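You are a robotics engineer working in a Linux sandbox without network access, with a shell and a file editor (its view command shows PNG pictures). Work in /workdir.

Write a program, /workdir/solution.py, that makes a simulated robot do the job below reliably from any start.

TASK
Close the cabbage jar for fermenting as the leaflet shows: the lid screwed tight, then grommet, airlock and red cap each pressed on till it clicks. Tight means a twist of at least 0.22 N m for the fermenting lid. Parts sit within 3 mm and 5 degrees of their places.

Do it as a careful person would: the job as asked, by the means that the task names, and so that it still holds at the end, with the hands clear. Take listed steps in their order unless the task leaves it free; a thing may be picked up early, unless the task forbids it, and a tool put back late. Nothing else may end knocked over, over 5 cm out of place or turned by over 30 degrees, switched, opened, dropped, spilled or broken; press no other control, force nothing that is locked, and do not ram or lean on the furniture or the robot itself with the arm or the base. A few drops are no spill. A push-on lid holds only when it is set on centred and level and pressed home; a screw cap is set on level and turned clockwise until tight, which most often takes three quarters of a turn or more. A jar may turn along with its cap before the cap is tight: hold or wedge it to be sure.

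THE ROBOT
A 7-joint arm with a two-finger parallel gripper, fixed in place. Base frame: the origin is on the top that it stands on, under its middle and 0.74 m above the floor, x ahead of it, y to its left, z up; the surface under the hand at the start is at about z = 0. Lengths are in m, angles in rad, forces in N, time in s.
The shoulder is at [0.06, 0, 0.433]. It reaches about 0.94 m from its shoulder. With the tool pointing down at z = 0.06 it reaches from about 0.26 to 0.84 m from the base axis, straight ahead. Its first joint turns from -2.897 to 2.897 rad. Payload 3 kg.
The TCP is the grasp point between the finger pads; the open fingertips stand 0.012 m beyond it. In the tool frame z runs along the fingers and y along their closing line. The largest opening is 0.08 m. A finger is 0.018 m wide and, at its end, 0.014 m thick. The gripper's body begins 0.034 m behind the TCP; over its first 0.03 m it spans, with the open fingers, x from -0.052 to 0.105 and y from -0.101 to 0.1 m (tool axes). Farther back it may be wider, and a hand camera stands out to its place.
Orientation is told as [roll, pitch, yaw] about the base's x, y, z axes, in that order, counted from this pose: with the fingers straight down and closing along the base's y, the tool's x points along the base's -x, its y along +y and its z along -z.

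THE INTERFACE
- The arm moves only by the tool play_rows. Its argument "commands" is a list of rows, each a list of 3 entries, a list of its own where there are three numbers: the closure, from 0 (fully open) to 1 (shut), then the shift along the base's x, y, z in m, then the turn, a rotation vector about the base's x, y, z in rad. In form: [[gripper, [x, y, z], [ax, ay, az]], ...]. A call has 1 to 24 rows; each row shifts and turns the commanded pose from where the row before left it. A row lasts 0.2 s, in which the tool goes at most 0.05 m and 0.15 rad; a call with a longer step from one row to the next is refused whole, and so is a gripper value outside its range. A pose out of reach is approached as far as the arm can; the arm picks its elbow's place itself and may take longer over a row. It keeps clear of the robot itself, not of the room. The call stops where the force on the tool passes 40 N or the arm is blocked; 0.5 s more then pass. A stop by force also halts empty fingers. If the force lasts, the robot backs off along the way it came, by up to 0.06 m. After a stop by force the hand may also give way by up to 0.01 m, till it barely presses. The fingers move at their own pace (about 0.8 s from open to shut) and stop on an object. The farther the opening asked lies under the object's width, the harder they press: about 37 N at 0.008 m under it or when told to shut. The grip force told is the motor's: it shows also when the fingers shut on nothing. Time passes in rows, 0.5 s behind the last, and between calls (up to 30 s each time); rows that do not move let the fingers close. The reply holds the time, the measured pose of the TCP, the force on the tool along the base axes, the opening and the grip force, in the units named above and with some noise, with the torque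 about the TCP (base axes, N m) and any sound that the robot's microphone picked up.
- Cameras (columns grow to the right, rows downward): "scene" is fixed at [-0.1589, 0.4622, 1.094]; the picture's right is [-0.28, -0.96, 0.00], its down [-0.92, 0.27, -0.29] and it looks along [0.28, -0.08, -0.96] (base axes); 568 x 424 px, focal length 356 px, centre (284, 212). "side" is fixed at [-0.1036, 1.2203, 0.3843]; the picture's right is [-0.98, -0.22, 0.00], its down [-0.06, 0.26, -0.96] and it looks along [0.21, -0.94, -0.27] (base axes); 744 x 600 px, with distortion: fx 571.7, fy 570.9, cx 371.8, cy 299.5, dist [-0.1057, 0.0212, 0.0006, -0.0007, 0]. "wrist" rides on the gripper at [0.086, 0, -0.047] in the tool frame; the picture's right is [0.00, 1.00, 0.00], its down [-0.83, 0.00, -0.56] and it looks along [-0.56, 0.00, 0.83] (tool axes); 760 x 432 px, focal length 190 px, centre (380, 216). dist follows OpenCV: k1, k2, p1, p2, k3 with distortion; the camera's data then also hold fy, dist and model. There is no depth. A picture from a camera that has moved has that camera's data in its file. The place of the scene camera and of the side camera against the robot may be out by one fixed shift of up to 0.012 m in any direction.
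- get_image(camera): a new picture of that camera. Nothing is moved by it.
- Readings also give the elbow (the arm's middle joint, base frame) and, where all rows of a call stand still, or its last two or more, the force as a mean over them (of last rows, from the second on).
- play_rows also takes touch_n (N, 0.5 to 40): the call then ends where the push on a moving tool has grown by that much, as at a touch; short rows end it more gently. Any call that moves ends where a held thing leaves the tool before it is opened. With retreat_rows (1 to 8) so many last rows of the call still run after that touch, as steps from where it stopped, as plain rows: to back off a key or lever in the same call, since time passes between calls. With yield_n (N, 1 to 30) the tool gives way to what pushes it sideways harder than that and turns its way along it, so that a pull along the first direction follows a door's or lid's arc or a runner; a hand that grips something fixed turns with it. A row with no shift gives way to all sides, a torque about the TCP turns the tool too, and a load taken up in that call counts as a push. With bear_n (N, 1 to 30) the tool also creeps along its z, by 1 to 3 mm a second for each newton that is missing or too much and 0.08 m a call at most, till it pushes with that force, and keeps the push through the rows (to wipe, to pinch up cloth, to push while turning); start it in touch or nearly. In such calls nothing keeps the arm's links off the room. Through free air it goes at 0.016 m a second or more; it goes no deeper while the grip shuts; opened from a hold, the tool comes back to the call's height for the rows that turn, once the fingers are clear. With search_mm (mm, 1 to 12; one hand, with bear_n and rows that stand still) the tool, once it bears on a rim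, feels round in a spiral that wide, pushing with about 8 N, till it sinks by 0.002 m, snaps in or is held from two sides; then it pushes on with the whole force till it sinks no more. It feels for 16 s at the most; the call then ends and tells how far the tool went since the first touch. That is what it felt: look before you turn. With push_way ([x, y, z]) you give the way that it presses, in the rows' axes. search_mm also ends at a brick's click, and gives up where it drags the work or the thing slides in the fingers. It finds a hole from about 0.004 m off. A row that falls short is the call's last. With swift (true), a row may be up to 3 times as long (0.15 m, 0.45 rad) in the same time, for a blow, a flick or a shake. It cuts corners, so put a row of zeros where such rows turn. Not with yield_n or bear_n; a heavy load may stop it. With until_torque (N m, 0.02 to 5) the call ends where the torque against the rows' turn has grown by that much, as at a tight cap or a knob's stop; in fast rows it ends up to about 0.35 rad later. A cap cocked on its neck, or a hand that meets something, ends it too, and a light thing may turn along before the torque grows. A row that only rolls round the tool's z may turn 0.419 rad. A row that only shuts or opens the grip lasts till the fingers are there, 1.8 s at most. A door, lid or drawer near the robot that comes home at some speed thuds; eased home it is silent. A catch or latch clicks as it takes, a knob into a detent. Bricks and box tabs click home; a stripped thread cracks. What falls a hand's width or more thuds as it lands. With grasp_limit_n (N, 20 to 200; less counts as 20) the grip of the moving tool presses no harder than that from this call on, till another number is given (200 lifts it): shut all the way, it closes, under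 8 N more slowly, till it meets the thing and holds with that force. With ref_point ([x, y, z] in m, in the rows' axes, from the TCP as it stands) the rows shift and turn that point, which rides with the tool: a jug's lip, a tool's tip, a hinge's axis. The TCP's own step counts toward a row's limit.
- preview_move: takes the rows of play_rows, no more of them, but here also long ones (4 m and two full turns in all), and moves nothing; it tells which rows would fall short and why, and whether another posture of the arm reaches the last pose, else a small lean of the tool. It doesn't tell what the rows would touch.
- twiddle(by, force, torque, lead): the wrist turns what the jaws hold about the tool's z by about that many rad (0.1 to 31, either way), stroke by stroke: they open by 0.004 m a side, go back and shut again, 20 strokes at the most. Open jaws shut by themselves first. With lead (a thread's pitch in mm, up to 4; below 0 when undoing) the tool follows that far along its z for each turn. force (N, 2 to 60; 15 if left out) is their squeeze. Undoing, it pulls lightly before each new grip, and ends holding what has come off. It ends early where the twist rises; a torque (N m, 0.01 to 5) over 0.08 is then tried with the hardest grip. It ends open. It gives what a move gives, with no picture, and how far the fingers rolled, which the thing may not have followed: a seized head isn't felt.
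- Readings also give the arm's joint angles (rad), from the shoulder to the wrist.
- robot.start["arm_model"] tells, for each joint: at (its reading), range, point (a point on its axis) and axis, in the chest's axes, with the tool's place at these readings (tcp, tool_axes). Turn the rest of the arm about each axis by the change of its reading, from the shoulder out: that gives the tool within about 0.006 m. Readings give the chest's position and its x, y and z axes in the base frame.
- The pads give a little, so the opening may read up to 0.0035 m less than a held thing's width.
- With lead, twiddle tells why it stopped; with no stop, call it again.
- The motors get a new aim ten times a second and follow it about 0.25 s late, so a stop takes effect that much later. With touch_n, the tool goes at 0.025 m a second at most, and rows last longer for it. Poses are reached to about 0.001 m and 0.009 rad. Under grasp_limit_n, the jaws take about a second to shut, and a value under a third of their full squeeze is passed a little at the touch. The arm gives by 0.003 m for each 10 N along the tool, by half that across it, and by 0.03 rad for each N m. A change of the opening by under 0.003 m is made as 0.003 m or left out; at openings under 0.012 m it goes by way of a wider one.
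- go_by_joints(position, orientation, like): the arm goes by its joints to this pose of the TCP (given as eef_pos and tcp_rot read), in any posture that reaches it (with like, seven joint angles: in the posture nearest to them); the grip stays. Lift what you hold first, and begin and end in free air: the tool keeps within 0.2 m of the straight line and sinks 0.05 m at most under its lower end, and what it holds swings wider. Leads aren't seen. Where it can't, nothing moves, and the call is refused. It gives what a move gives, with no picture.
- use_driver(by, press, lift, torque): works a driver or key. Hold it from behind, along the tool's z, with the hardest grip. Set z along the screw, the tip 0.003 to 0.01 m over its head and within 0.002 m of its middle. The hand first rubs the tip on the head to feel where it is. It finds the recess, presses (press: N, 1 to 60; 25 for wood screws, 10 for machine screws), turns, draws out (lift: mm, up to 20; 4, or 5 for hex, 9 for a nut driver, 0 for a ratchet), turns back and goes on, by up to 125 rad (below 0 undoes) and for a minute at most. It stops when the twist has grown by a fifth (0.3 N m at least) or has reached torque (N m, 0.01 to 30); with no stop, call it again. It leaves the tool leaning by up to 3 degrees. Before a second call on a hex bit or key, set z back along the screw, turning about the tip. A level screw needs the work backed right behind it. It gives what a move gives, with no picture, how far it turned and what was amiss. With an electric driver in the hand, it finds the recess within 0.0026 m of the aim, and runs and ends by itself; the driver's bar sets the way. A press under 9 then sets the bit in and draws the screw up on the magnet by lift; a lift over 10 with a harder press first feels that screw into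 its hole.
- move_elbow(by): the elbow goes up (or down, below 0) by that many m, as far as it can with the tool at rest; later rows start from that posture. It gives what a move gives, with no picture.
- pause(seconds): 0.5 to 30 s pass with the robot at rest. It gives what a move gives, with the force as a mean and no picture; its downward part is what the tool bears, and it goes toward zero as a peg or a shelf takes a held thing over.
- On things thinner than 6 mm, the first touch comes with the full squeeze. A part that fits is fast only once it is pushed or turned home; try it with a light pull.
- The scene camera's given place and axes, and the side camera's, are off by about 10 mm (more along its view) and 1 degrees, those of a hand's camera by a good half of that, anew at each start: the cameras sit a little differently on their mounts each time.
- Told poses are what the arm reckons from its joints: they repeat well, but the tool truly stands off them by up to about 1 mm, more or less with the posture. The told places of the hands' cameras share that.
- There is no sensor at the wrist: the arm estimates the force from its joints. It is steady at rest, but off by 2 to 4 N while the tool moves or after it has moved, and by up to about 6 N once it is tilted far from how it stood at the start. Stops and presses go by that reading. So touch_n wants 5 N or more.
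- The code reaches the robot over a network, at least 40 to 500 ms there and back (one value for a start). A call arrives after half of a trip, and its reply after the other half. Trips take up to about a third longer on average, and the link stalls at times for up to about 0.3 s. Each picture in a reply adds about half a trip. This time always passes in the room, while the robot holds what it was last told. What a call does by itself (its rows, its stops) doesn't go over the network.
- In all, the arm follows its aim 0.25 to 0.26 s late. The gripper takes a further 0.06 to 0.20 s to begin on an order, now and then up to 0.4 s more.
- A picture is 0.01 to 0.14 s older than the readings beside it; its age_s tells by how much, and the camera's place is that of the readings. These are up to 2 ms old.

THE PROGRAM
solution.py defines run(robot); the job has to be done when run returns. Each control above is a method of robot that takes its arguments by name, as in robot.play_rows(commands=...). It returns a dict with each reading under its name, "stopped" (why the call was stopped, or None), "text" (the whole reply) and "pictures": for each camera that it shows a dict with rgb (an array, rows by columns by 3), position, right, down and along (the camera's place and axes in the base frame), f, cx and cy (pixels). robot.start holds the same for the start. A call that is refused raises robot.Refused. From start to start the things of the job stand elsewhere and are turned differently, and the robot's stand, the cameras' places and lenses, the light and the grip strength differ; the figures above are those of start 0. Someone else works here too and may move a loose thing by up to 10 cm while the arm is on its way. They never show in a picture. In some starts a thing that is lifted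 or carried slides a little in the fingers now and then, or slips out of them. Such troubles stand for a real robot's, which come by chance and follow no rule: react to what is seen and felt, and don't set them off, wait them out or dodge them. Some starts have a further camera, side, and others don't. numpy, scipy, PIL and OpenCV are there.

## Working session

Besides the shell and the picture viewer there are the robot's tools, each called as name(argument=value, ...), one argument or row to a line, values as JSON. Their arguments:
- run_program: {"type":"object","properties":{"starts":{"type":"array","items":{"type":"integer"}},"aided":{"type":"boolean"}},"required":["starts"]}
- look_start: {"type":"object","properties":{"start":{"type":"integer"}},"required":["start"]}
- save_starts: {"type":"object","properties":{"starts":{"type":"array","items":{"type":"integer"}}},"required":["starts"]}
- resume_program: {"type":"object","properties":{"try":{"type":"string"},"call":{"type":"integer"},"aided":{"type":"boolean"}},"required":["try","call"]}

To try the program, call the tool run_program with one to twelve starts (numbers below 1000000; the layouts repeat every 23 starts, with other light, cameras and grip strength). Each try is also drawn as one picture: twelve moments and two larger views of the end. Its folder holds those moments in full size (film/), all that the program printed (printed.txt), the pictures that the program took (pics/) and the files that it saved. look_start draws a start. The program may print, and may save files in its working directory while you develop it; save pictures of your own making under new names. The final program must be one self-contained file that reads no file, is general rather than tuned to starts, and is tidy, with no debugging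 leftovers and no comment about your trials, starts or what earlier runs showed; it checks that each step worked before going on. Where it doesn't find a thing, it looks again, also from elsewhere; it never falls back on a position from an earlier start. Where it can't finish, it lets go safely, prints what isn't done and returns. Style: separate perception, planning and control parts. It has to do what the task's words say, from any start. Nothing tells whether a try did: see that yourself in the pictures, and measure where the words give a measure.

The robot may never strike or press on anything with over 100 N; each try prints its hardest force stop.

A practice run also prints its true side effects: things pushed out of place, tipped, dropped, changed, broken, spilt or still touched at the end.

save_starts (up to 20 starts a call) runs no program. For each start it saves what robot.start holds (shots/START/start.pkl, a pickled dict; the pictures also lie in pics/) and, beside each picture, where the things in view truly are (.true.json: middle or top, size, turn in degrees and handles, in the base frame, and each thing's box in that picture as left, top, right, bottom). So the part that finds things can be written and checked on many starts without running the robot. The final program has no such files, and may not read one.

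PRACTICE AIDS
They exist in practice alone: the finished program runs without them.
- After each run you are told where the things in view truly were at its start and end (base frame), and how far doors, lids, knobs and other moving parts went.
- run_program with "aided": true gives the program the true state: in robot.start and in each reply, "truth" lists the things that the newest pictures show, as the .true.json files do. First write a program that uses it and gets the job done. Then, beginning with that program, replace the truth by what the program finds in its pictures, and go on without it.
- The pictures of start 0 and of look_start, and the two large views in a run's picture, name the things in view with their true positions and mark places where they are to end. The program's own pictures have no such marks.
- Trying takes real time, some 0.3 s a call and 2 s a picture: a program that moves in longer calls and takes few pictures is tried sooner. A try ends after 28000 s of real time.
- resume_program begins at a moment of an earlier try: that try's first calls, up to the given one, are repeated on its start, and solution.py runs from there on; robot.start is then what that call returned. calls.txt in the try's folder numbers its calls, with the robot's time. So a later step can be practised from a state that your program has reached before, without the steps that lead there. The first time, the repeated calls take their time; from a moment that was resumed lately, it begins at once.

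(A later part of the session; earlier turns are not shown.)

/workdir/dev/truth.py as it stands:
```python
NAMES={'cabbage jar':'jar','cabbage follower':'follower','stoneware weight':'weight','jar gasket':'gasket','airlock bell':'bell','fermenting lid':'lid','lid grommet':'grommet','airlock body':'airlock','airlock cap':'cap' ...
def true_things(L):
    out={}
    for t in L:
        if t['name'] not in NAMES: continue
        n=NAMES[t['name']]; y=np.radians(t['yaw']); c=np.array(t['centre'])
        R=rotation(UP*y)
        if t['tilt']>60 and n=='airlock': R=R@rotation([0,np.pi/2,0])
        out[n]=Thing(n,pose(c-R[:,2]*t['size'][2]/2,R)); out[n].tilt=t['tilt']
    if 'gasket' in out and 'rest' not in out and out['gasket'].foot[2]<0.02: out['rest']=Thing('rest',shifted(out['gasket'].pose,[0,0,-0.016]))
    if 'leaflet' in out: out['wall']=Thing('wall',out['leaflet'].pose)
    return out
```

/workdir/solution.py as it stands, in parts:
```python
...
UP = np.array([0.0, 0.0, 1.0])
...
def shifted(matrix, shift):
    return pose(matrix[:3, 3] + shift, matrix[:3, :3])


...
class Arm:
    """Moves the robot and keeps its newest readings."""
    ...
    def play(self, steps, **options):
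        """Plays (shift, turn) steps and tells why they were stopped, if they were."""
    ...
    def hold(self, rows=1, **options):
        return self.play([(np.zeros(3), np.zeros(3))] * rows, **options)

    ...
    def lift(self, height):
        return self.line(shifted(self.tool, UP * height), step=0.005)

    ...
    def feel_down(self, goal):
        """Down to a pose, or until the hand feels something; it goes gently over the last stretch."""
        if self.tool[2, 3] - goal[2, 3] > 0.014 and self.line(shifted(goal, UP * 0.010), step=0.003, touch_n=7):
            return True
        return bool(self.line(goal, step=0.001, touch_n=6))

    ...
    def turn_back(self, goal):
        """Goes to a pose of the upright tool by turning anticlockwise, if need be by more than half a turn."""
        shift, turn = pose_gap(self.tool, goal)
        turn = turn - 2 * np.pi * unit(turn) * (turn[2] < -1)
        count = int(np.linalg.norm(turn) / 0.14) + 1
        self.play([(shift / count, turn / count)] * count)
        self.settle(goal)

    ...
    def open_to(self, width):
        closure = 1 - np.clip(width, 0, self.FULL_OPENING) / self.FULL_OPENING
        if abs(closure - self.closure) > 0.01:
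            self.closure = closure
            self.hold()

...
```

```bash
cd /workdir && for s in 5 8; do echo == $s; sed -n '/^set_on_jar gasket/,/^take grommet/p' runs/029_start$s/printed.txt | cut -c1-135 | grep -v "bear {'bear_n': 12" | sed 's/stopped in row/row/; s/the force on the tool //' | head -$((s==5?38:62)); done
```

```text
== 5
set_on_jar gasket t 206.9 [0.7484 0.3746 0.0943]
  pic 29 fit gasket HELD conf 0.66 moved [ 0.3 -0.7  0.4] err [ 0.3 -0.1  0.5] tilt 0/0 w 0.0062 ff 41.5
  pic 29 fit jar  conf 0.45 moved [0.  0.5 0. ] err [-0.2 -0.1  0. ] tilt 0/0 w 0.0062 ff 41.5
  pic 30 fit gasket HELD conf 0.65 moved [ 0.3 -0.6  0.6] err [ 0.5 -0.7  0.7] tilt 0/1 w 0.0062 ff 42.2
  pic 30 fit jar  conf 0.44 moved [-0.5 -0.   0. ] err [-0.8 -0.1  0. ] tilt 0/0 w 0.0062 ff 42.2
   stop t 229.8 [0.6334, 0.1036, 0.1642] [0.9, 0.5, 1.7] row 10: changed by as much as was ask
let_go t 230.8 [0.6334 0.1035 0.1672]
inspect gasket t 233.7 [0.6338 0.1035 0.1921]
  pic 32 fit jar  conf 0.57 moved [ 0.5 -0.7  0. ] err [-0.3 -0.8  0. ] tilt 0/0 w 0.0796 ff 0.0
  pic 32 find_near gasket conf [0.81] (array([0.4, 0.4, 0.4]), 'err [-1.  -0.4  0.7] tilt 1/0')
take lid t 252.2 [0.6191 0.17   0.21  ]
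  pic 33 fit lid  conf 0.67 moved [-0.1  0.8  0. ] err [-0.9 -0.3 -0.4] tilt 0/0 w 0.0576 ff 0.1
  pic 34 fit lid  conf 0.64 moved [-0.3 -0.1  0. ] err [-1.2 -0.4 -0.4] tilt 0/0 w 0.0576 ff 0.0
  pic 35 fit lid HELD conf 0.65 moved [-0.3 -1.   0. ] err [-0.5 -0.2 -0.4] tilt 0/0 w 0.0378 ff 42.5
set_on_jar lid t 278.8 [0.5008 0.0144 0.1078]
  pic 36 fit lid HELD conf 0.63 moved [ 0.1 -0.5  0.2] err [-1.2  0.5 -0.6] tilt 0/0 w 0.0378 ff 42.1
  pic 36 fit jar  conf 0.61 moved [-0.   0.7  0. ] err [-0.3 -0.2  0. ] tilt 0/0 w 0.0378 ff 42.1
  pic 37 fit lid HELD conf 0.64 moved [-0.1  0.2 -0.1] err [-1.3  0.2  0.3] tilt 0/0 w 0.0378 ff 41.8
  pic 37 fit jar  conf 0.54 moved [0.7 0.3 0. ] err [0.4 0.2 0. ] tilt 0/0 w 0.0378 ff 41.8
   stop t 298.4 [0.6204, 0.1708, 0.1788] [1.3, -1.2, 0.9] row 5: changed by as much as was aske
let_go t 298.4 [0.6204 0.1708 0.1788]
inspect lid t 301.6 [0.6206 0.1715 0.2108]
  pic 39 fit jar  conf 0.85 moved [ 1.5 -0.3  0. ] err [ 1.8 -0.1  0. ] tilt 0/0 w 0.0798 ff 0.1
  pic 39 find_near lid conf [0.65] (array([-2.2, -0.5, -0.5]), 'err [-0.4 -0.6 -0.9] tilt 0/0')
screw_lid t 311.8 [0.6206 0.1701 0.2369]
   stop t 324.2 [0.6187, 0.1699, 0.1739] [-0.1, 0.6, 2.5] row 4: changed by as much as was aske
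   bear {'bear_n': 19.200000000000003} [0.6188, 0.1703, 0.1739] [-7.5, 1.1, 19.2]
   stop t 353.3 [0.6197, 0.1694, 0.1718] [-0.7, 0.5, 3.0] row 6: changed by as much as was aske
   bear {'bear_n': 19.200000000000003} [0.62, 0.1699, 0.1717] [-7.5, 0.4, 19.1]
   stop t 381.6 [0.6199, 0.1693, 0.1694] [0.3, -0.4, 0.6] row 7: changed by as much as was aske
   bear {'bear_n': 19.200000000000003} [0.62, 0.1701, 0.1693] [-9.3, -2.1, 19.7]
   stop t 393.6 [0.6206, 0.1704, 0.1679] [0.3, 2.1, 0.2] row 3: the torque grew by the amount asked; the commanded p
   stop t 404.1 [0.6195, 0.1699, 0.168] [0.9, -0.7, 2.0] row 5: changed by as much as was aske
   bear {'bear_n': 19.200000000000003} [0.6199, 0.1705, 0.168] [-7.2, -1.0, 20.4]
   stop t 409.8 [0.6204, 0.1705, 0.168] [0.3, 2.7, 0.2] row 3: passed its limit at 40 N (the 
   stop t 419.8 [0.6192, 0.1696, 0.1681] [-0.6, -0.6, 2.4] row 4: changed by as much as was aske
   bear {'bear_n': 19.200000000000003} [0.6194, 0.1704, 0.1681] [-7.5, -0.8, 18.7]
   stop t 425.2 [0.6192, 0.1706, 0.1681] [-0.7, 1.1, 2.0] row 2: the torque grew by the amount asked; the commanded p
== 8
set_on_jar gasket t 216.0 [0.4881 0.4875 0.0937]
  pic 29 fit gasket HELD conf 0.26 moved [-0.3  0.1  2.6] err [-0.7 -0.7  0.9] tilt 3/6 w 0.0066 ff 33.9
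  pic 29 fit jar  conf 0.06 moved [-1.  -0.3  0. ] err [ 18.   68.4 -21. ] tilt 0/45 w 0.0066 ff 33.9
gasket: the jar is not where it was; looking again
recover gasket t 222.0 [0.3225 0.2797 0.188 ]
find_jar_again gasket t 225.4 [0.3226 0.2797 0.2378]
  pic 31 fit jar  conf 0.44 moved [ 1.4 -1.1  0. ] err [-0.6 -0.3  0. ] tilt 0/0 w 0.0066 ff 34.0
set_on_jar gasket t 238.8 [0.3119 0.2107 0.2102]
  pic 32 fit gasket HELD conf 0.36 moved [ 0.5  0.8 -2.3] err [-0.8 -0.3  1. ] tilt 2/3 w 0.0062 ff 33.7
  pic 32 fit jar  conf 0.42 moved [-0.3 -0.1  0. ] err [-0.9 -0.5  0. ] tilt 0/0 w 0.0062 ff 33.7
  pic 33 fit gasket HELD conf 0.47 moved [ 0.1  0.8 -0.5] err [0.2 0.7 0.4] tilt 0/1 w 0.0062 ff 34.7
  pic 33 fit jar  conf 0.45 moved [0.5 0.4 0. ] err [-0.4 -0.1  0. ] tilt 0/0 w 0.0062 ff 34.7
   stop t 258.7 [0.3007, 0.2763, 0.1633] [0.9, -0.4, -0.2] row 10: changed by as much as was ask
let_go t 259.7 [0.3006 0.2763 0.1662]
inspect gasket t 262.9 [0.3006 0.2767 0.1918]
  pic 35 fit jar  conf 0.46 moved [ 0.2 -0.8  0. ] err [-0.2 -0.9  0. ] tilt 0/0 w 0.0800 ff 0.0
  pic 35 find_near gasket conf [0.71] (array([-0.2, -0.2,  0.2]), 'err [-0.4 -0.   0.5] tilt 1/0')
take lid t 279.4 [0.3139 0.2101 0.2099]
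  pic 36 fit lid  conf 0.46 moved [ 0.9 -0.5  0. ] err [ 0.7 -0.3 -0.4] tilt 0/0 w 0.0580 ff 0.1
  pic 37 fit lid  conf 0.62 moved [-1.7  0.6  0. ] err [-1.   0.3 -0.4] tilt 0/0 w 0.0580 ff 0.2
  pic 38 fit lid HELD conf 0.50 moved [-0.1 -0.6  0. ] err [-1.2 -0.2 -0.4] tilt 0/0 w 0.0384 ff 33.9
   stop t 300.6 [0.3768, 0.0345, 0.0592] [0.2, 1.9, -0.9] row 5: the held thing left the tool; the commanded pose is 
lid: it has slipped out of the fingers; looking again
recover lid t 300.6 [0.3768 0.0345 0.0592]
find_again lid t 304.5 [0.3768 0.0347 0.1089]
  find lid (array([0.377, 0.034, 0.019]), 'err [ 0.5 -0.6 -0.4] tilt 0/0')
take lid t 317.7 [0.422  0.0388 0.2204]
  pic 42 fit lid  conf 0.49 moved [ 0.6 -0.2  0. ] err [ 1.  -0.8 -0.4] tilt 0/0 w 0.0580 ff 0.0
  pic 43 fit lid  conf 0.60 moved [-1.7  0.3  0. ] err [-0.7 -0.5 -0.4] tilt 0/0 w 0.0580 ff 0.1
  pic 44 fit lid HELD conf 0.65 moved [-0.3 -0.6  0. ] err [-1.1 -0.1 -0.4] tilt 0/0 w 0.0384 ff 33.3
set_on_jar lid t 341.9 [0.377  0.0337 0.1086]
  pic 45 fit lid HELD conf 0.60 moved [-0.4  0.4  0.7] err [-0.4 -0.7  0.2] tilt 0/0 w 0.0384 ff 33.9
  pic 45 fit jar  conf 0.71 moved [-0.3 -0.   0. ] err [-0.6 -0.9  0. ] tilt 0/0 w 0.0384 ff 33.9
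  pic 46 fit lid HELD conf 0.59 moved [ 0.1  0.3 -0.3] err [-0.4 -0.3  0.8] tilt 0/0 w 0.0384 ff 34.0
  pic 46 fit jar  conf nan moved [0. 0. 0.] err [-0.6 -0.9  0. ] tilt 0/0 w 0.0384 ff 34.0
   stop t 360.2 [0.3139, 0.2098, 0.1782] [0.9, 1.3, -1.0] row 7: changed by as much as was aske
let_go t 360.2 [0.3139 0.2098 0.1782]
inspect lid t 363.6 [0.3137 0.2091 0.2102]
  pic 48 fit jar  conf 0.73 moved [ 0.4 -0.2  0. ] err [-0.1 -1.1  0. ] tilt 0/0 w 0.0800 ff 0.1
  pic 48 find_near lid conf [0.56] (array([-0.3,  0.6, -0.1]), 'err [-0.4 -0.4 -0.5] tilt 1/0')
screw_lid t 373.7 [0.3136 0.2085 0.2371]
   stop t 385.9 [0.3139, 0.21, 0.1744] [-0.3, -0.2, 0.0] row 8: changed by as much as was aske
   bear {'bear_n': 19.200000000000003} [0.314, 0.21, 0.1743] [-5.6, -4.4, 20.9]
   stop t 399.2 [0.3139, 0.2095, 0.1722] [2.3, 2.3, -0.7] row 14: passed its limit at 40 N (the
   stop t 415.1 [0.3131, 0.2099, 0.1722] [1.3, 0.9, 0.2] row 4: changed by as much as was aske
   bear {'bear_n': 19.200000000000003} [0.3131, 0.2096, 0.1721] [-4.1, -1.8, 17.8]
   stop t 422.2 [0.3133, 0.2094, 0.1716] [-4.7, -6.3, 21.7] row 13: passed its limit at 40 N (the
   stop t 433.7 [0.3138, 0.2091, 0.1716] [0.4, 0.9, -0.6] row 3: changed by as much as was aske
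   stop t 436.7 [0.3141, 0.2089, 0.1716] [1.5, 1.8, -1.4] row 3: passed its limit at 40 N (the 
   stop t 437.9 [0.3127, 0.2083, 0.1717] [0.6, 4.8, -13.4] row 2: passed its limit at 43 N (the 
   bear {'bear_n': 19.200000000000003} [0.3127, 0.2083, 0.1717] [0.6, 4.8, -13.4]
   stop t 439.9 [0.3094, 0.207, 0.1717] [-0.6, 4.3, -14.2] row 2: passed its limit at 40 N (the 
   stop t 443.1 [0.3074, 0.2051, 0.1715] [0.2, -0.3, -1.1] row 1: passed its limit at 40 N (the 
   stop t 449.2 [0.3137, 0.2096, 0.1715] [-0.8, 0.1, 2.0] row 3: changed by as much as was aske
   bear {'bear_n': 19.200000000000003} [0.3145, 0.2063, 0.1714] [2.8, -13.1, 16.8]
   stop t 456.3 [0.3109, 0.2029, 0.1719] [-0.6, -3.2, -0.2] row 11: passed its limit at 44 N (the
   stop t 467.6 [0.3139, 0.2096, 0.1715] [0.2, 0.1, -1.0] row 3: changed by as much as was aske
   bear {'bear_n': 19.200000000000003} [0.3147, 0.2082, 0.1709] [0.9, -6.2, 12.9]
   stop t 473.4 [0.315, 0.2054, 0.1709] [1.6, -2.7, -1.4] row 3: passed its limit at 43 N (the 
   stop t 483.8 [0.3138, 0.2092, 0.1708] [-0.6, -1.2, 4.3] row 3: changed by as much as was aske
   stop t 488.4 [0.3142, 0.2079, 0.1711] [0.9, 0.4, -0.2] row 3: passed its limit at 40 N (the 
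   bear {'bear_n': 19.200000000000003} [0.3142, 0.2079, 0.1711] [0.9, 0.4, -0.2]
```

```bash
cd /workdir && awk '$2>=378 && $2<=400' runs/029_start8/calls.txt | tr '\n' ';'; cat > dev/probe_screw.py <<'EOF'
def run(robot):
    arm=Arm(robot); Z=np.zeros(3)
    def T():
        o=robot.get_image(camera='wrist'); t={NAMES.get(t['name']):t for t in o['truth']}
        return [(k,t[k]['centre'],t[k]['yaw']) for k in ('jar','lid') if k in t]
    def rep(tag): r=arm.reply; print(tag,r['eef_pos'],r['tcp_rot'][2],r['contact_force'],r['wrist_torque'],(r['stopped'] or '')[:50],r.get('heard') or '')
    start=arm.tool; print(arm.joints,T())
    for stroke in range(4):
        arm.open_to(0); rep('shut')
        arm.hold(3,bear_n=8); rep('bear')
        for k in range(3):
            s=arm.play([(Z,-UP*0.09)]*12,bear_n=15,yield_n=6,until_torque=0.6); rep('turn')
            if s: break
        print(T())
        if s: break
        arm.open_to(0.05); arm.lift(0.014); arm.turn_back(shifted(start,UP*0.006)); arm.feel_down(shifted(start,-UP*0.012)); rep('down')
    for push in (15,8,2):
        arm.hold(4,bear_n=push)
        arm.play([(Z,UP*0.01)]*2,bear_n=push); rep('back')
        for k in range(3):
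            arm.play([(Z,-UP*0.01)]*4,bear_n=push); rep('push %d'%push)
        print(T())
EOF
cat src/*.py dev/truth.py dev/probe_screw.py > solution.py
```

```text
238 379.5 s go_by_joints;239 381.8 s go_by_joints;240 383.1 s go_by_joints;241 385.9 s play_rows;242 387.2 s play_rows;243 388.6 s play_rows;244 390.0 s play_rows;245 395.6 s play_rows;246 399.2 s play_rows;
```

```bash
cd /workdir; ls; wc -l src/*.py; cat dev/probe_screw.py; cat dev/mk.sh
```

```text
dev
pics
runs
shots
solution.py
src
start0
   96 src/a_geometry.py
  111 src/a_world.py
  118 src/b1_view.py
   93 src/b2_find.py
  133 src/b3_fit.py
  109 src/b4_scene.py
  108 src/c_kin.py
  162 src/c_plan.py
  171 src/c_tasks.py
   57 src/c_views.py
  123 src/d_arm.py
  373 src/e_job.py
 1654 total
def run(robot):
    arm=Arm(robot); Z=np.zeros(3)
    def T():
        o=robot.get_image(camera='wrist'); t={NAMES.get(t['name']):t for t in o['truth']}
        return [(k,t[k]['centre'],t[k]['yaw']) for k in ('jar','lid') if k in t]
    def rep(tag): r=arm.reply; print(tag,r['eef_pos'],r['tcp_rot'][2],r['contact_force'],r['wrist_torque'],(r['stopped'] or '')[:50],r.get('heard') or '')
    start=arm.tool; print(arm.joints,T())
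    for stroke in range(4):
        arm.open_to(0); rep('shut')
        arm.hold(3,bear_n=8); rep('bear')
        for k in range(3):
            s=arm.play([(Z,-UP*0.09)]*12,bear_n=15,yield_n=6,until_torque=0.6); rep('turn')
            if s: break
        print(T())
        if s: break
        arm.open_to(0.05); arm.lift(0.014); arm.turn_back(shifted(start,UP*0.006)); arm.feel_down(shifted(start,-UP*0.012)); rep('down')
    for push in (15,8,2):
        arm.hold(4,bear_n=push)
        arm.play([(Z,UP*0.01)]*2,bear_n=push); rep('back')
        for k in range(3):
            arm.play([(Z,-UP*0.01)]*4,bear_n=push); rep('push %d'%push)
        print(T())
#!/bin/bash
# "mk.sh" builds the plain program, "mk.sh log" adds development logging
cd /workdir
if [ "$1" = log ]; then cat src/*.py dev/truth.py dev/log.py $2 > solution.py; else cat src/*.py > solution.py; fi
python3 -c "import ast;ast.parse(open('solution.py').read())"; wc -l solution.py
```

resume_program(
  try="runs/029_start8",
  call=241,
  aided=true,
)

```text
start 8: the program ran to its end; ended at 460 s after 40 calls; force stops 16, the hardest at 52 N; side effects: kraut lid is still touched; picture: runs/037_start8/film.png
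truly, at the start (base frame, m): cabbage jar middle [0.312, 0.211, 0.075], turned -96.0 degrees; cabbage follower middle [0.111, 0.304, 0.023], turned -75.0 degrees; stoneware weight middle [0.267, 0.59, 0.014], turned -105.0 degrees; jar gasket middle [0.424, 0.463, 0.018], turned -84.0 degrees; airlock bell middle [0.281, -0.156, 0.018], turned 53.0 degrees; fermenting lid middle [0.377, 0.035, 0.019], turned -95.0 degrees; lid grommet middle [0.22, -0.211, 0.009], turned -138.0 degrees; airlock body middle [0.452, 0.205, 0.018], turned -119.0 degrees; airlock cap middle [0.434, -0.127, 0.006], turned -17.0 degrees; gasket rest middle [0.424, 0.463, 0.008], turned -84.0 degrees
truly, at the end (base frame, m): cabbage jar middle [0.302, 0.175, 0.075], turned -144.0 degrees; cabbage follower middle [0.304, 0.175, 0.115], turned -159.0 degrees; stoneware weight middle [0.305, 0.174, 0.111], turned 179.0 degrees; jar gasket middle [0.301, 0.175, 0.132], turned -46.0 degrees; airlock bell middle [0.281, -0.156, 0.018], turned 53.0 degrees; fermenting lid middle [0.302, 0.176, 0.156], turned -47.0 degrees; lid grommet middle [0.22, -0.211, 0.009], turned -138.0 degrees; airlock body middle [0.452, 0.205, 0.018], turned -119.0 degrees; airlock cap middle [0.434, -0.127, 0.006], turned -17.0 degrees; airlock block middle [0.26, -0.01, 0.012], turned -90.0 degrees; gasket rest middle [0.423, 0.463, 0.008], turned -84.0 degrees
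.0] [0.17, 0.21, 0.17]  
[('jar', [0.314, 0.21, 0.075], -98.0), ('lid', [0.314, 0.21, 0.157], 119.0)]
down [0.3138, 0.2097, 0.1722] -2.967 [0.6, 0.1, 0.0] [0.08, 0.01, 0.09] stopped in row 2: the force on the tool changed by 
shut [0.3138, 0.2098, 0.1722] -2.967 [0.3, 0.2, -0.5] [0.15, 0.05, 0.11]  
bear [0.3138, 0.2098, 0.1721] -2.967 [-1.4, -1.2, 6.6] [0.07, 0.02, 0.12]  
turn [0.3142, 0.2099, 0.1715] 2.232 [-4.1, -1.6, 14.6] [-0.21, 0.23, 0.17]  
turn [0.3142, 0.2099, 0.1707] 1.154 [-1.5, -3.0, 16.7] [-0.17, 0.07, 0.13]  
turn [0.3149, 0.2086, 0.1703] 0.489 [2.2, 1.0, -0.7] [0.07, 0.08, 0.14] stopped in row 9: the force on the tool passed its 
[('jar', [0.315, 0.208, 0.075], -101.0), ('lid', [0.315, 0.208, 0.155], -46.0)]
back [0.3096, 0.1983, 0.1707] 0.475 [-6.3, -4.8, 3.3] [0.22, -0.13, 0.04] stopped in row 1: the force on the tool passed its 
push 15 [0.3103, 0.1932, 0.1704] 0.466 [-7.8, -15.8, 35.9] [0.36, 0.39, -0.03] stopped in row 1: the force on the tool passed its 
push 15 [0.3105, 0.1928, 0.1706] 0.471 [1.0, 2.1, -7.4] [-0.14, -0.25, 0.1] stopped in row 2: the force on the tool passed its 
push 15 [0.3102, 0.1923, 0.1705] 0.475 [1.0, 2.7, -11.7] [0.42, 0.2, 0.28] stopped in row 2: the force on the tool passed its 
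[('jar', [0.308, 0.191, 0.075], -123.0), ('lid', [0.308, 0.191, 0.155], -47.0)]
back [0.3093, 0.1909, 0.1708] 0.478 [0.6, 4.7, -13.9] [0.08, 0.02, 0.31] stopped in row 1: the force on the tool passed its 
push 8 [0.3091, 0.19, 0.1708] 0.476 [1.1, 4.2, -12.7] [0.05, -0.2, 0.21] stopped in row 2: the force on the tool passed its 
push 8 [0.3083, 0.1885, 0.1709] 0.48 [0.3, 3.6, -12.0] [0.29, -0.14, 0.18] stopped in row 3: the force on the tool passed its 
push 8 [0.3078, 0.1876, 0.1709] 0.478 [1.1, 4.5, -8.4] [-0.11, -0.23, 0.07] stopped in row 2: the force on the tool passed its 
[('jar', [0.305, 0.185, 0.075], -131.0), ('lid', [0.305, 0.185, 0.155], -47.0)]
back [0.3068, 0.1857, 0.1706] 0.482 [3.6, 0.8, -3.7] [0.02, 0.02, 0.08] stopped in row 1: the force on the tool passed its 
push 2 [0.3065, 0.1849, 0.1709] 0.484 [1.2, 4.9, -12.3] [0.09, 0.15, 0.14] stopped in row 2: the force on the tool passed its 
push 2 [0.3051, 0.1836, 0.1708] 0.461 [5.7, -2.7, -0.6] [-0.29, -0.02, 0.13] stopped in row 4: the force on the tool passed its 
push 2 [0.3047, 0.1831, 0.1708] 0.464 [4.4, -17.3, 20.9] [-0.92, 0.11, 0.2] stopped in row 1: the force on the tool passed its 
[('jar', [0.301, 0.179, 0.075], -141.0), ('lid', [0.301, 0.179, 0.156], -47.0)]
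```

```bash
cd /workdir; head -30 runs/037_start8/printed.txt; cat src/a_geometry.py src/a_world.py
```

```text
[ 0.721  0.038 -0.024  2.932  0.024  0.168 -2.646] [('jar', [0.314, 0.21, 0.075], -98.0), ('lid', [0.314, 0.21, 0.159], -55.0)]
shut [0.314, 0.21, 0.1744] -2.967 [0.1, -1.0, -0.2] [0.17, -0.01, 0.15]  
bear [0.3141, 0.21, 0.1743] -2.967 [-3.0, -1.5, 9.1] [0.17, 0.05, 0.1]  
turn [0.314, 0.2102, 0.1736] 2.239 [-3.6, -1.5, 16.1] [-0.05, 0.22, -0.02]  
turn [0.3141, 0.21, 0.1727] 1.154 [-0.3, -3.6, 16.3] [-0.07, 0.17, 0.1]  
turn [0.3138, 0.21, 0.172] 0.073 [-0.8, -2.0, 15.0] [0.17, 0.21, 0.17]  
[('jar', [0.314, 0.21, 0.075], -98.0), ('lid', [0.314, 0.21, 0.157], 119.0)]
down [0.3138, 0.2097, 0.1722] -2.967 [0.6, 0.1, 0.0] [0.08, 0.01, 0.09] stopped in row 2: the force on the tool changed by 
shut [0.3138, 0.2098, 0.1722] -2.967 [0.3, 0.2, -0.5] [0.15, 0.05, 0.11]  
bear [0.3138, 0.2098, 0.1721] -2.967 [-1.4, -1.2, 6.6] [0.07, 0.02, 0.12]  
turn [0.3142, 0.2099, 0.1715] 2.232 [-4.1, -1.6, 14.6] [-0.21, 0.23, 0.17]  
turn [0.3142, 0.2099, 0.1707] 1.154 [-1.5, -3.0, 16.7] [-0.17, 0.07, 0.13]  
turn [0.3149, 0.2086, 0.1703] 0.489 [2.2, 1.0, -0.7] [0.07, 0.08, 0.14] stopped in row 9: the force on the tool passed its 
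[('jar', [0.315, 0.208, 0.075], -101.0), ('lid', [0.315, 0.208, 0.155], -46.0)]
back [0.3096, 0.1983, 0.1707] 0.475 [-6.3, -4.8, 3.3] [0.22, -0.13, 0.04] stopped in row 1: the force on the tool passed its 
push 15 [0.3103, 0.1932, 0.1704] 0.466 [-7.8, -15.8, 35.9] [0.36, 0.39, -0.03] stopped in row 1: the force on the tool passed its 
push 15 [0.3105, 0.1928, 0.1706] 0.471 [1.0, 2.1, -7.4] [-0.14, -0.25, 0.1] stopped in row 2: the force on the tool passed its 
push 15 [0.3102, 0.1923, 0.1705] 0.475 [1.0, 2.7, -11.7] [0.42, 0.2, 0.28] stopped in row 2: the force on the tool passed its 
[('jar', [0.308, 0.191, 0.075], -123.0), ('lid', [0.308, 0.191, 0.155], -47.0)]
back [0.3093, 0.1909, 0.1708] 0.478 [0.6, 4.7, -13.9] [0.08, 0.02, 0.31] stopped in row 1: the force on the tool passed its 
push 8 [0.3091, 0.19, 0.1708] 0.476 [1.1, 4.2, -12.7] [0.05, -0.2, 0.21] stopped in row 2: the force on the tool passed its 
push 8 [0.3083, 0.1885, 0.1709] 0.48 [0.3, 3.6, -12.0] [0.29, -0.14, 0.18] stopped in row 3: the force on the tool passed its 
push 8 [0.3078, 0.1876, 0.1709] 0.478 [1.1, 4.5, -8.4] [-0.11, -0.23, 0.07] stopped in row 2: the force on the tool passed its 
[('jar', [0.305, 0.185, 0.075], -131.0), ('lid', [0.305, 0.185, 0.155], -47.0)]
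back [0.3068, 0.1857, 0.1706] 0.482 [3.6, 0.8, -3.7] [0.02, 0.02, 0.08] stopped in row 1: the force on the tool passed its 
push 2 [0.3065, 0.1849, 0.1709] 0.484 [1.2, 4.9, -12.3] [0.09, 0.15, 0.14] stopped in row 2: the force on the tool passed its 
push 2 [0.3051, 0.1836, 0.1708] 0.461 [5.7, -2.7, -0.6] [-0.29, -0.02, 0.13] stopped in row 4: the force on the tool passed its 
push 2 [0.3047, 0.1831, 0.1708] 0.464 [4.4, -17.3, 20.9] [-0.92, 0.11, 0.2] stopped in row 1: the force on the tool passed its 
[('jar', [0.301, 0.179, 0.075], -141.0), ('lid', [0.301, 0.179, 0.156], -47.0)]
"""Closes the cabbage jar as its leaflet shows.

Order of assembly: follower, weight, gasket, lid, grommet, airlock, bell, red cap.
The file has five parts: geometry, perception, planning, control and the job itself.
Poses are 4 x 4 matrices in the base frame; lengths are in metres.
"""
from contextlib import suppress
from dataclasses import dataclass, replace
from functools import cached_property
from itertools import pairwise, product

import cv2
import numpy as np
from scipy.spatial.transform import Rotation

# =============================================================================
# Geometry
# =============================================================================

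UP = np.array([0.0, 0.0, 1.0])
TOOL_DOWN = np.diag([-1.0, 1.0, -1.0])


def unit(v):
    v = np.asarray(v, float)
    return v / np.maximum(np.linalg.norm(v, axis=-1, keepdims=True), 1e-12)


def rotation(vector):
    return Rotation.from_rotvec(vector).as_matrix()


def rotation_vector(matrix):
    return Rotation.from_matrix(matrix).as_rotvec()


def heading(angle):
    return np.array([np.cos(angle), np.sin(angle), 0.0])


def angle_between(a, b):
    return float(np.arccos(np.clip(unit(a) @ unit(b), -1.0, 1.0)))


def turn_onto(a, b):
    """The smallest rotation that takes direction a to direction b."""
    axis = np.cross(a, b)
    if np.linalg.norm(axis) < 1e-9:
        axis = np.cross(a, [0.3, 0.8, 0.5])
    return rotation(unit(axis) * angle_between(a, b))


def pose(position=(0, 0, 0), axes=None):
    matrix = np.eye(4)
    matrix[:3, 3] = position
    if axes is not None:
        matrix[:3, :3] = axes
    return matrix


def inverse(matrix):
    return pose(-matrix[:3, :3].T @ matrix[:3, 3], matrix[:3, :3].T)


def transform(matrix, points):
    return np.asarray(points) @ matrix[:3, :3].T + matrix[:3, 3]


def shifted(matrix, shift):
    return pose(matrix[:3, 3] + shift, matrix[:3, :3])


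def spun(matrix, angle):
    """A pose turned about its own z axis."""
    return matrix @ pose(axes=rotation(UP * angle))


def pose_gap(a, b):
    """The shift and the turn, in base axes, that lead from pose a to pose b."""
    return b[:3, 3] - a[:3, 3], rotation_vector(b[:3, :3] @ a[:3, :3].T)


def blend(a, b, share):
    shift, turn = pose_gap(a, b)
    return pose(a[:3, 3] + share * shift, rotation(share * turn) @ a[:3, :3])


def tilt_of(matrix):
    return angle_between(matrix[:3, 2], UP)


def circle(radius, height, count):
    angles = np.arange(count) * 2 * np.pi / count
    return np.c_[radius * np.cos(angles), radius * np.sin(angles), np.full(count, height)]


# Round things as stacked tubes (inner radius, outer radius, bottom, top) along their own z.
TUBES = {
    "jar": [(0.060, 0.0625, 0, 0.150), (0.060, 0.072, 0.126, 0.131), (0, 0.060, 0, 0.092)],
    "follower": [(0, 0.0575, 0, 0.006), (0, 0.008, 0.006, 0.045)],
    "weight": [(0.0088, 0.045, 0.002, 0.013), (0.0088, 0.0193, 0.013, 0.028)],
    "gasket": [(0.065, 0.072, 0.001, 0.0045)],
    "lid": [(0.0083, 0.0697, 0, 0.021), (0.0083, 0.0192, 0.021, 0.0372)],
    "grommet": [(0.005, 0.0078, 0.002, 0.011), (0.005, 0.0125, 0.011, 0.0178)],
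    "airlock": [(0, 0.0047, 0, 0.018), (0, 0.0178, 0.018, 0.078)],
    "bell": [(0, 0.0103, 0.0005, 0.035)],
    "cap": [(0, 0.021, 0.001, 0.012)],
}
# Other things as boxes (lower corner, upper corner) in their own axes; the wall's are the leaflet's.
BOXES = {
    "block": [((-0.060, -0.025, 0), (0.060, 0.025, 0.024))],
    "rest": [((-0.085, -0.050, 0), (0.085, 0.050, 0.004)),
             ((-0.045, -0.070, 0), (-0.035, 0.070, 0.016)),
             ((0.035, -0.070, 0), (0.045, 0.070, 0.016))],
    "leaflet": [((-0.21, -0.0965, 0), (0.21, 0.0965, 0.265))],
    "wall": [((-3, 0.18, -1), (3, 1, 0.6))],
}
# The leaflet's face leans back from the front of its box to a ridge at this y.
LEAFLET_RIDGE = 0.056
# The robot's own stand: plate and foot, then pedestal, column and camera pole as (x, y, tube).
STAND_BOXES = [((-0.195, -0.120, 0.07), (0.146, 0.220, 0.10)), ((-0.095, -0.095, 0.10), (0.10, 0.095, 0.19))]
STAND_TUBES = [(0, 0, (0, 0.12, 0, 0.07)), (0.06, 0, (0, 0.075, 0.1, 0.38)), (-0.16, 0.19, (0, 0.045, 0.1, 1.3))]
SHOULDER_RADIUS = 0.12
# A finger as boxes: half width, inner and outer face from the pad, and extent along the tool's z.
FINGER_BOXES = [(0.0095, -0.001, 0.0145, -0.010, 0.0125), (0.011, 0.002, 0.027, -0.034, -0.008)]

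ORDER = ["follower", "weight", "gasket", "lid", "grommet", "airlock", "bell", "cap"]
# Height of each part's lower end over the table once it is in its place.
SEAT = {"follower": 0.092, "weight": 0.0975, "gasket": 0.130, "lid": 0.134,
        "grommet": 0.162, "airlock": 0.162, "bell": 0.190, "cap": 0.231}
INSIDE = ("follower", "weight")
REST_HEIGHT = 0.016
BLOCK_HOLE_FLOOR = 0.006
FARTHEST, EASY_REACH = 1.05, 0.47


def length_of(name):
    return max(tube[3] for tube in TUBES[name])


def radius_of(name):
    return max(tube[1] for tube in TUBES[name])


@dataclass(eq=False)
class Thing:
    name: str
    pose: np.ndarray
    doubt: float = 0.0

    @property
    def foot(self):
        return self.pose[:3, 3]

    @property
    def axis(self):
        return self.pose[:3, 2]

    @property
    def middle(self):
        return self.foot + (self.axis * length_of(self.name) / 2 if self.name in TUBES else 0)


def stands_upright(thing):
    return tilt_of(thing.pose) < 0.6


def box_corners(box):
    return np.array(np.meshgrid(*np.transpose(box))).reshape(3, -1).T


def leaflet_face():
    (left, front, _), (right, _, top) = BOXES["leaflet"][0]
    return np.array([[left, front, 0], [right, front, 0], [right, LEAFLET_RIDGE, top], [left, LEAFLET_RIDGE, top]])


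def tube_distance(points, tube):
    inner, outer, bottom, top = tube
    radius = np.hypot(points[..., 0], points[..., 1])
    across = np.maximum(radius - outer, inner - radius) if inner else radius - outer
    along = np.maximum(points[..., 2] - top, bottom - points[..., 2])
    return np.hypot(np.maximum(across, 0), np.maximum(along, 0)) + np.minimum(np.maximum(across, along), 0)


def box_distance(points, box):
    beyond = np.maximum(box[0] - points, points - box[1])
    return np.linalg.norm(np.maximum(beyond, 0), axis=-1) + np.minimum(beyond.max(-1), 0)


def thing_distance(points, thing):
    local = transform(inverse(thing.pose), points)
    if thing.name in TUBES:
        distance = np.min([tube_distance(local, tube) for tube in TUBES[thing.name]], axis=0)
    else:
        distance = np.min([box_distance(local, box) for box in BOXES[thing.name]], axis=0)
    if thing.name == "leaflet":
        foot, _, _, ridge = leaflet_face()
        distance = np.maximum(distance, (local - foot) @ unit(np.cross([1, 0, 0], ridge - foot)))
    return distance - thing.doubt


def stand_distance(points):
    distances = [box_distance(points, box) for box in STAND_BOXES]
    distances += [tube_distance(points - [x, y, 0], tube) for x, y, tube in STAND_TUBES]
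    return np.min(distances, axis=0)
```

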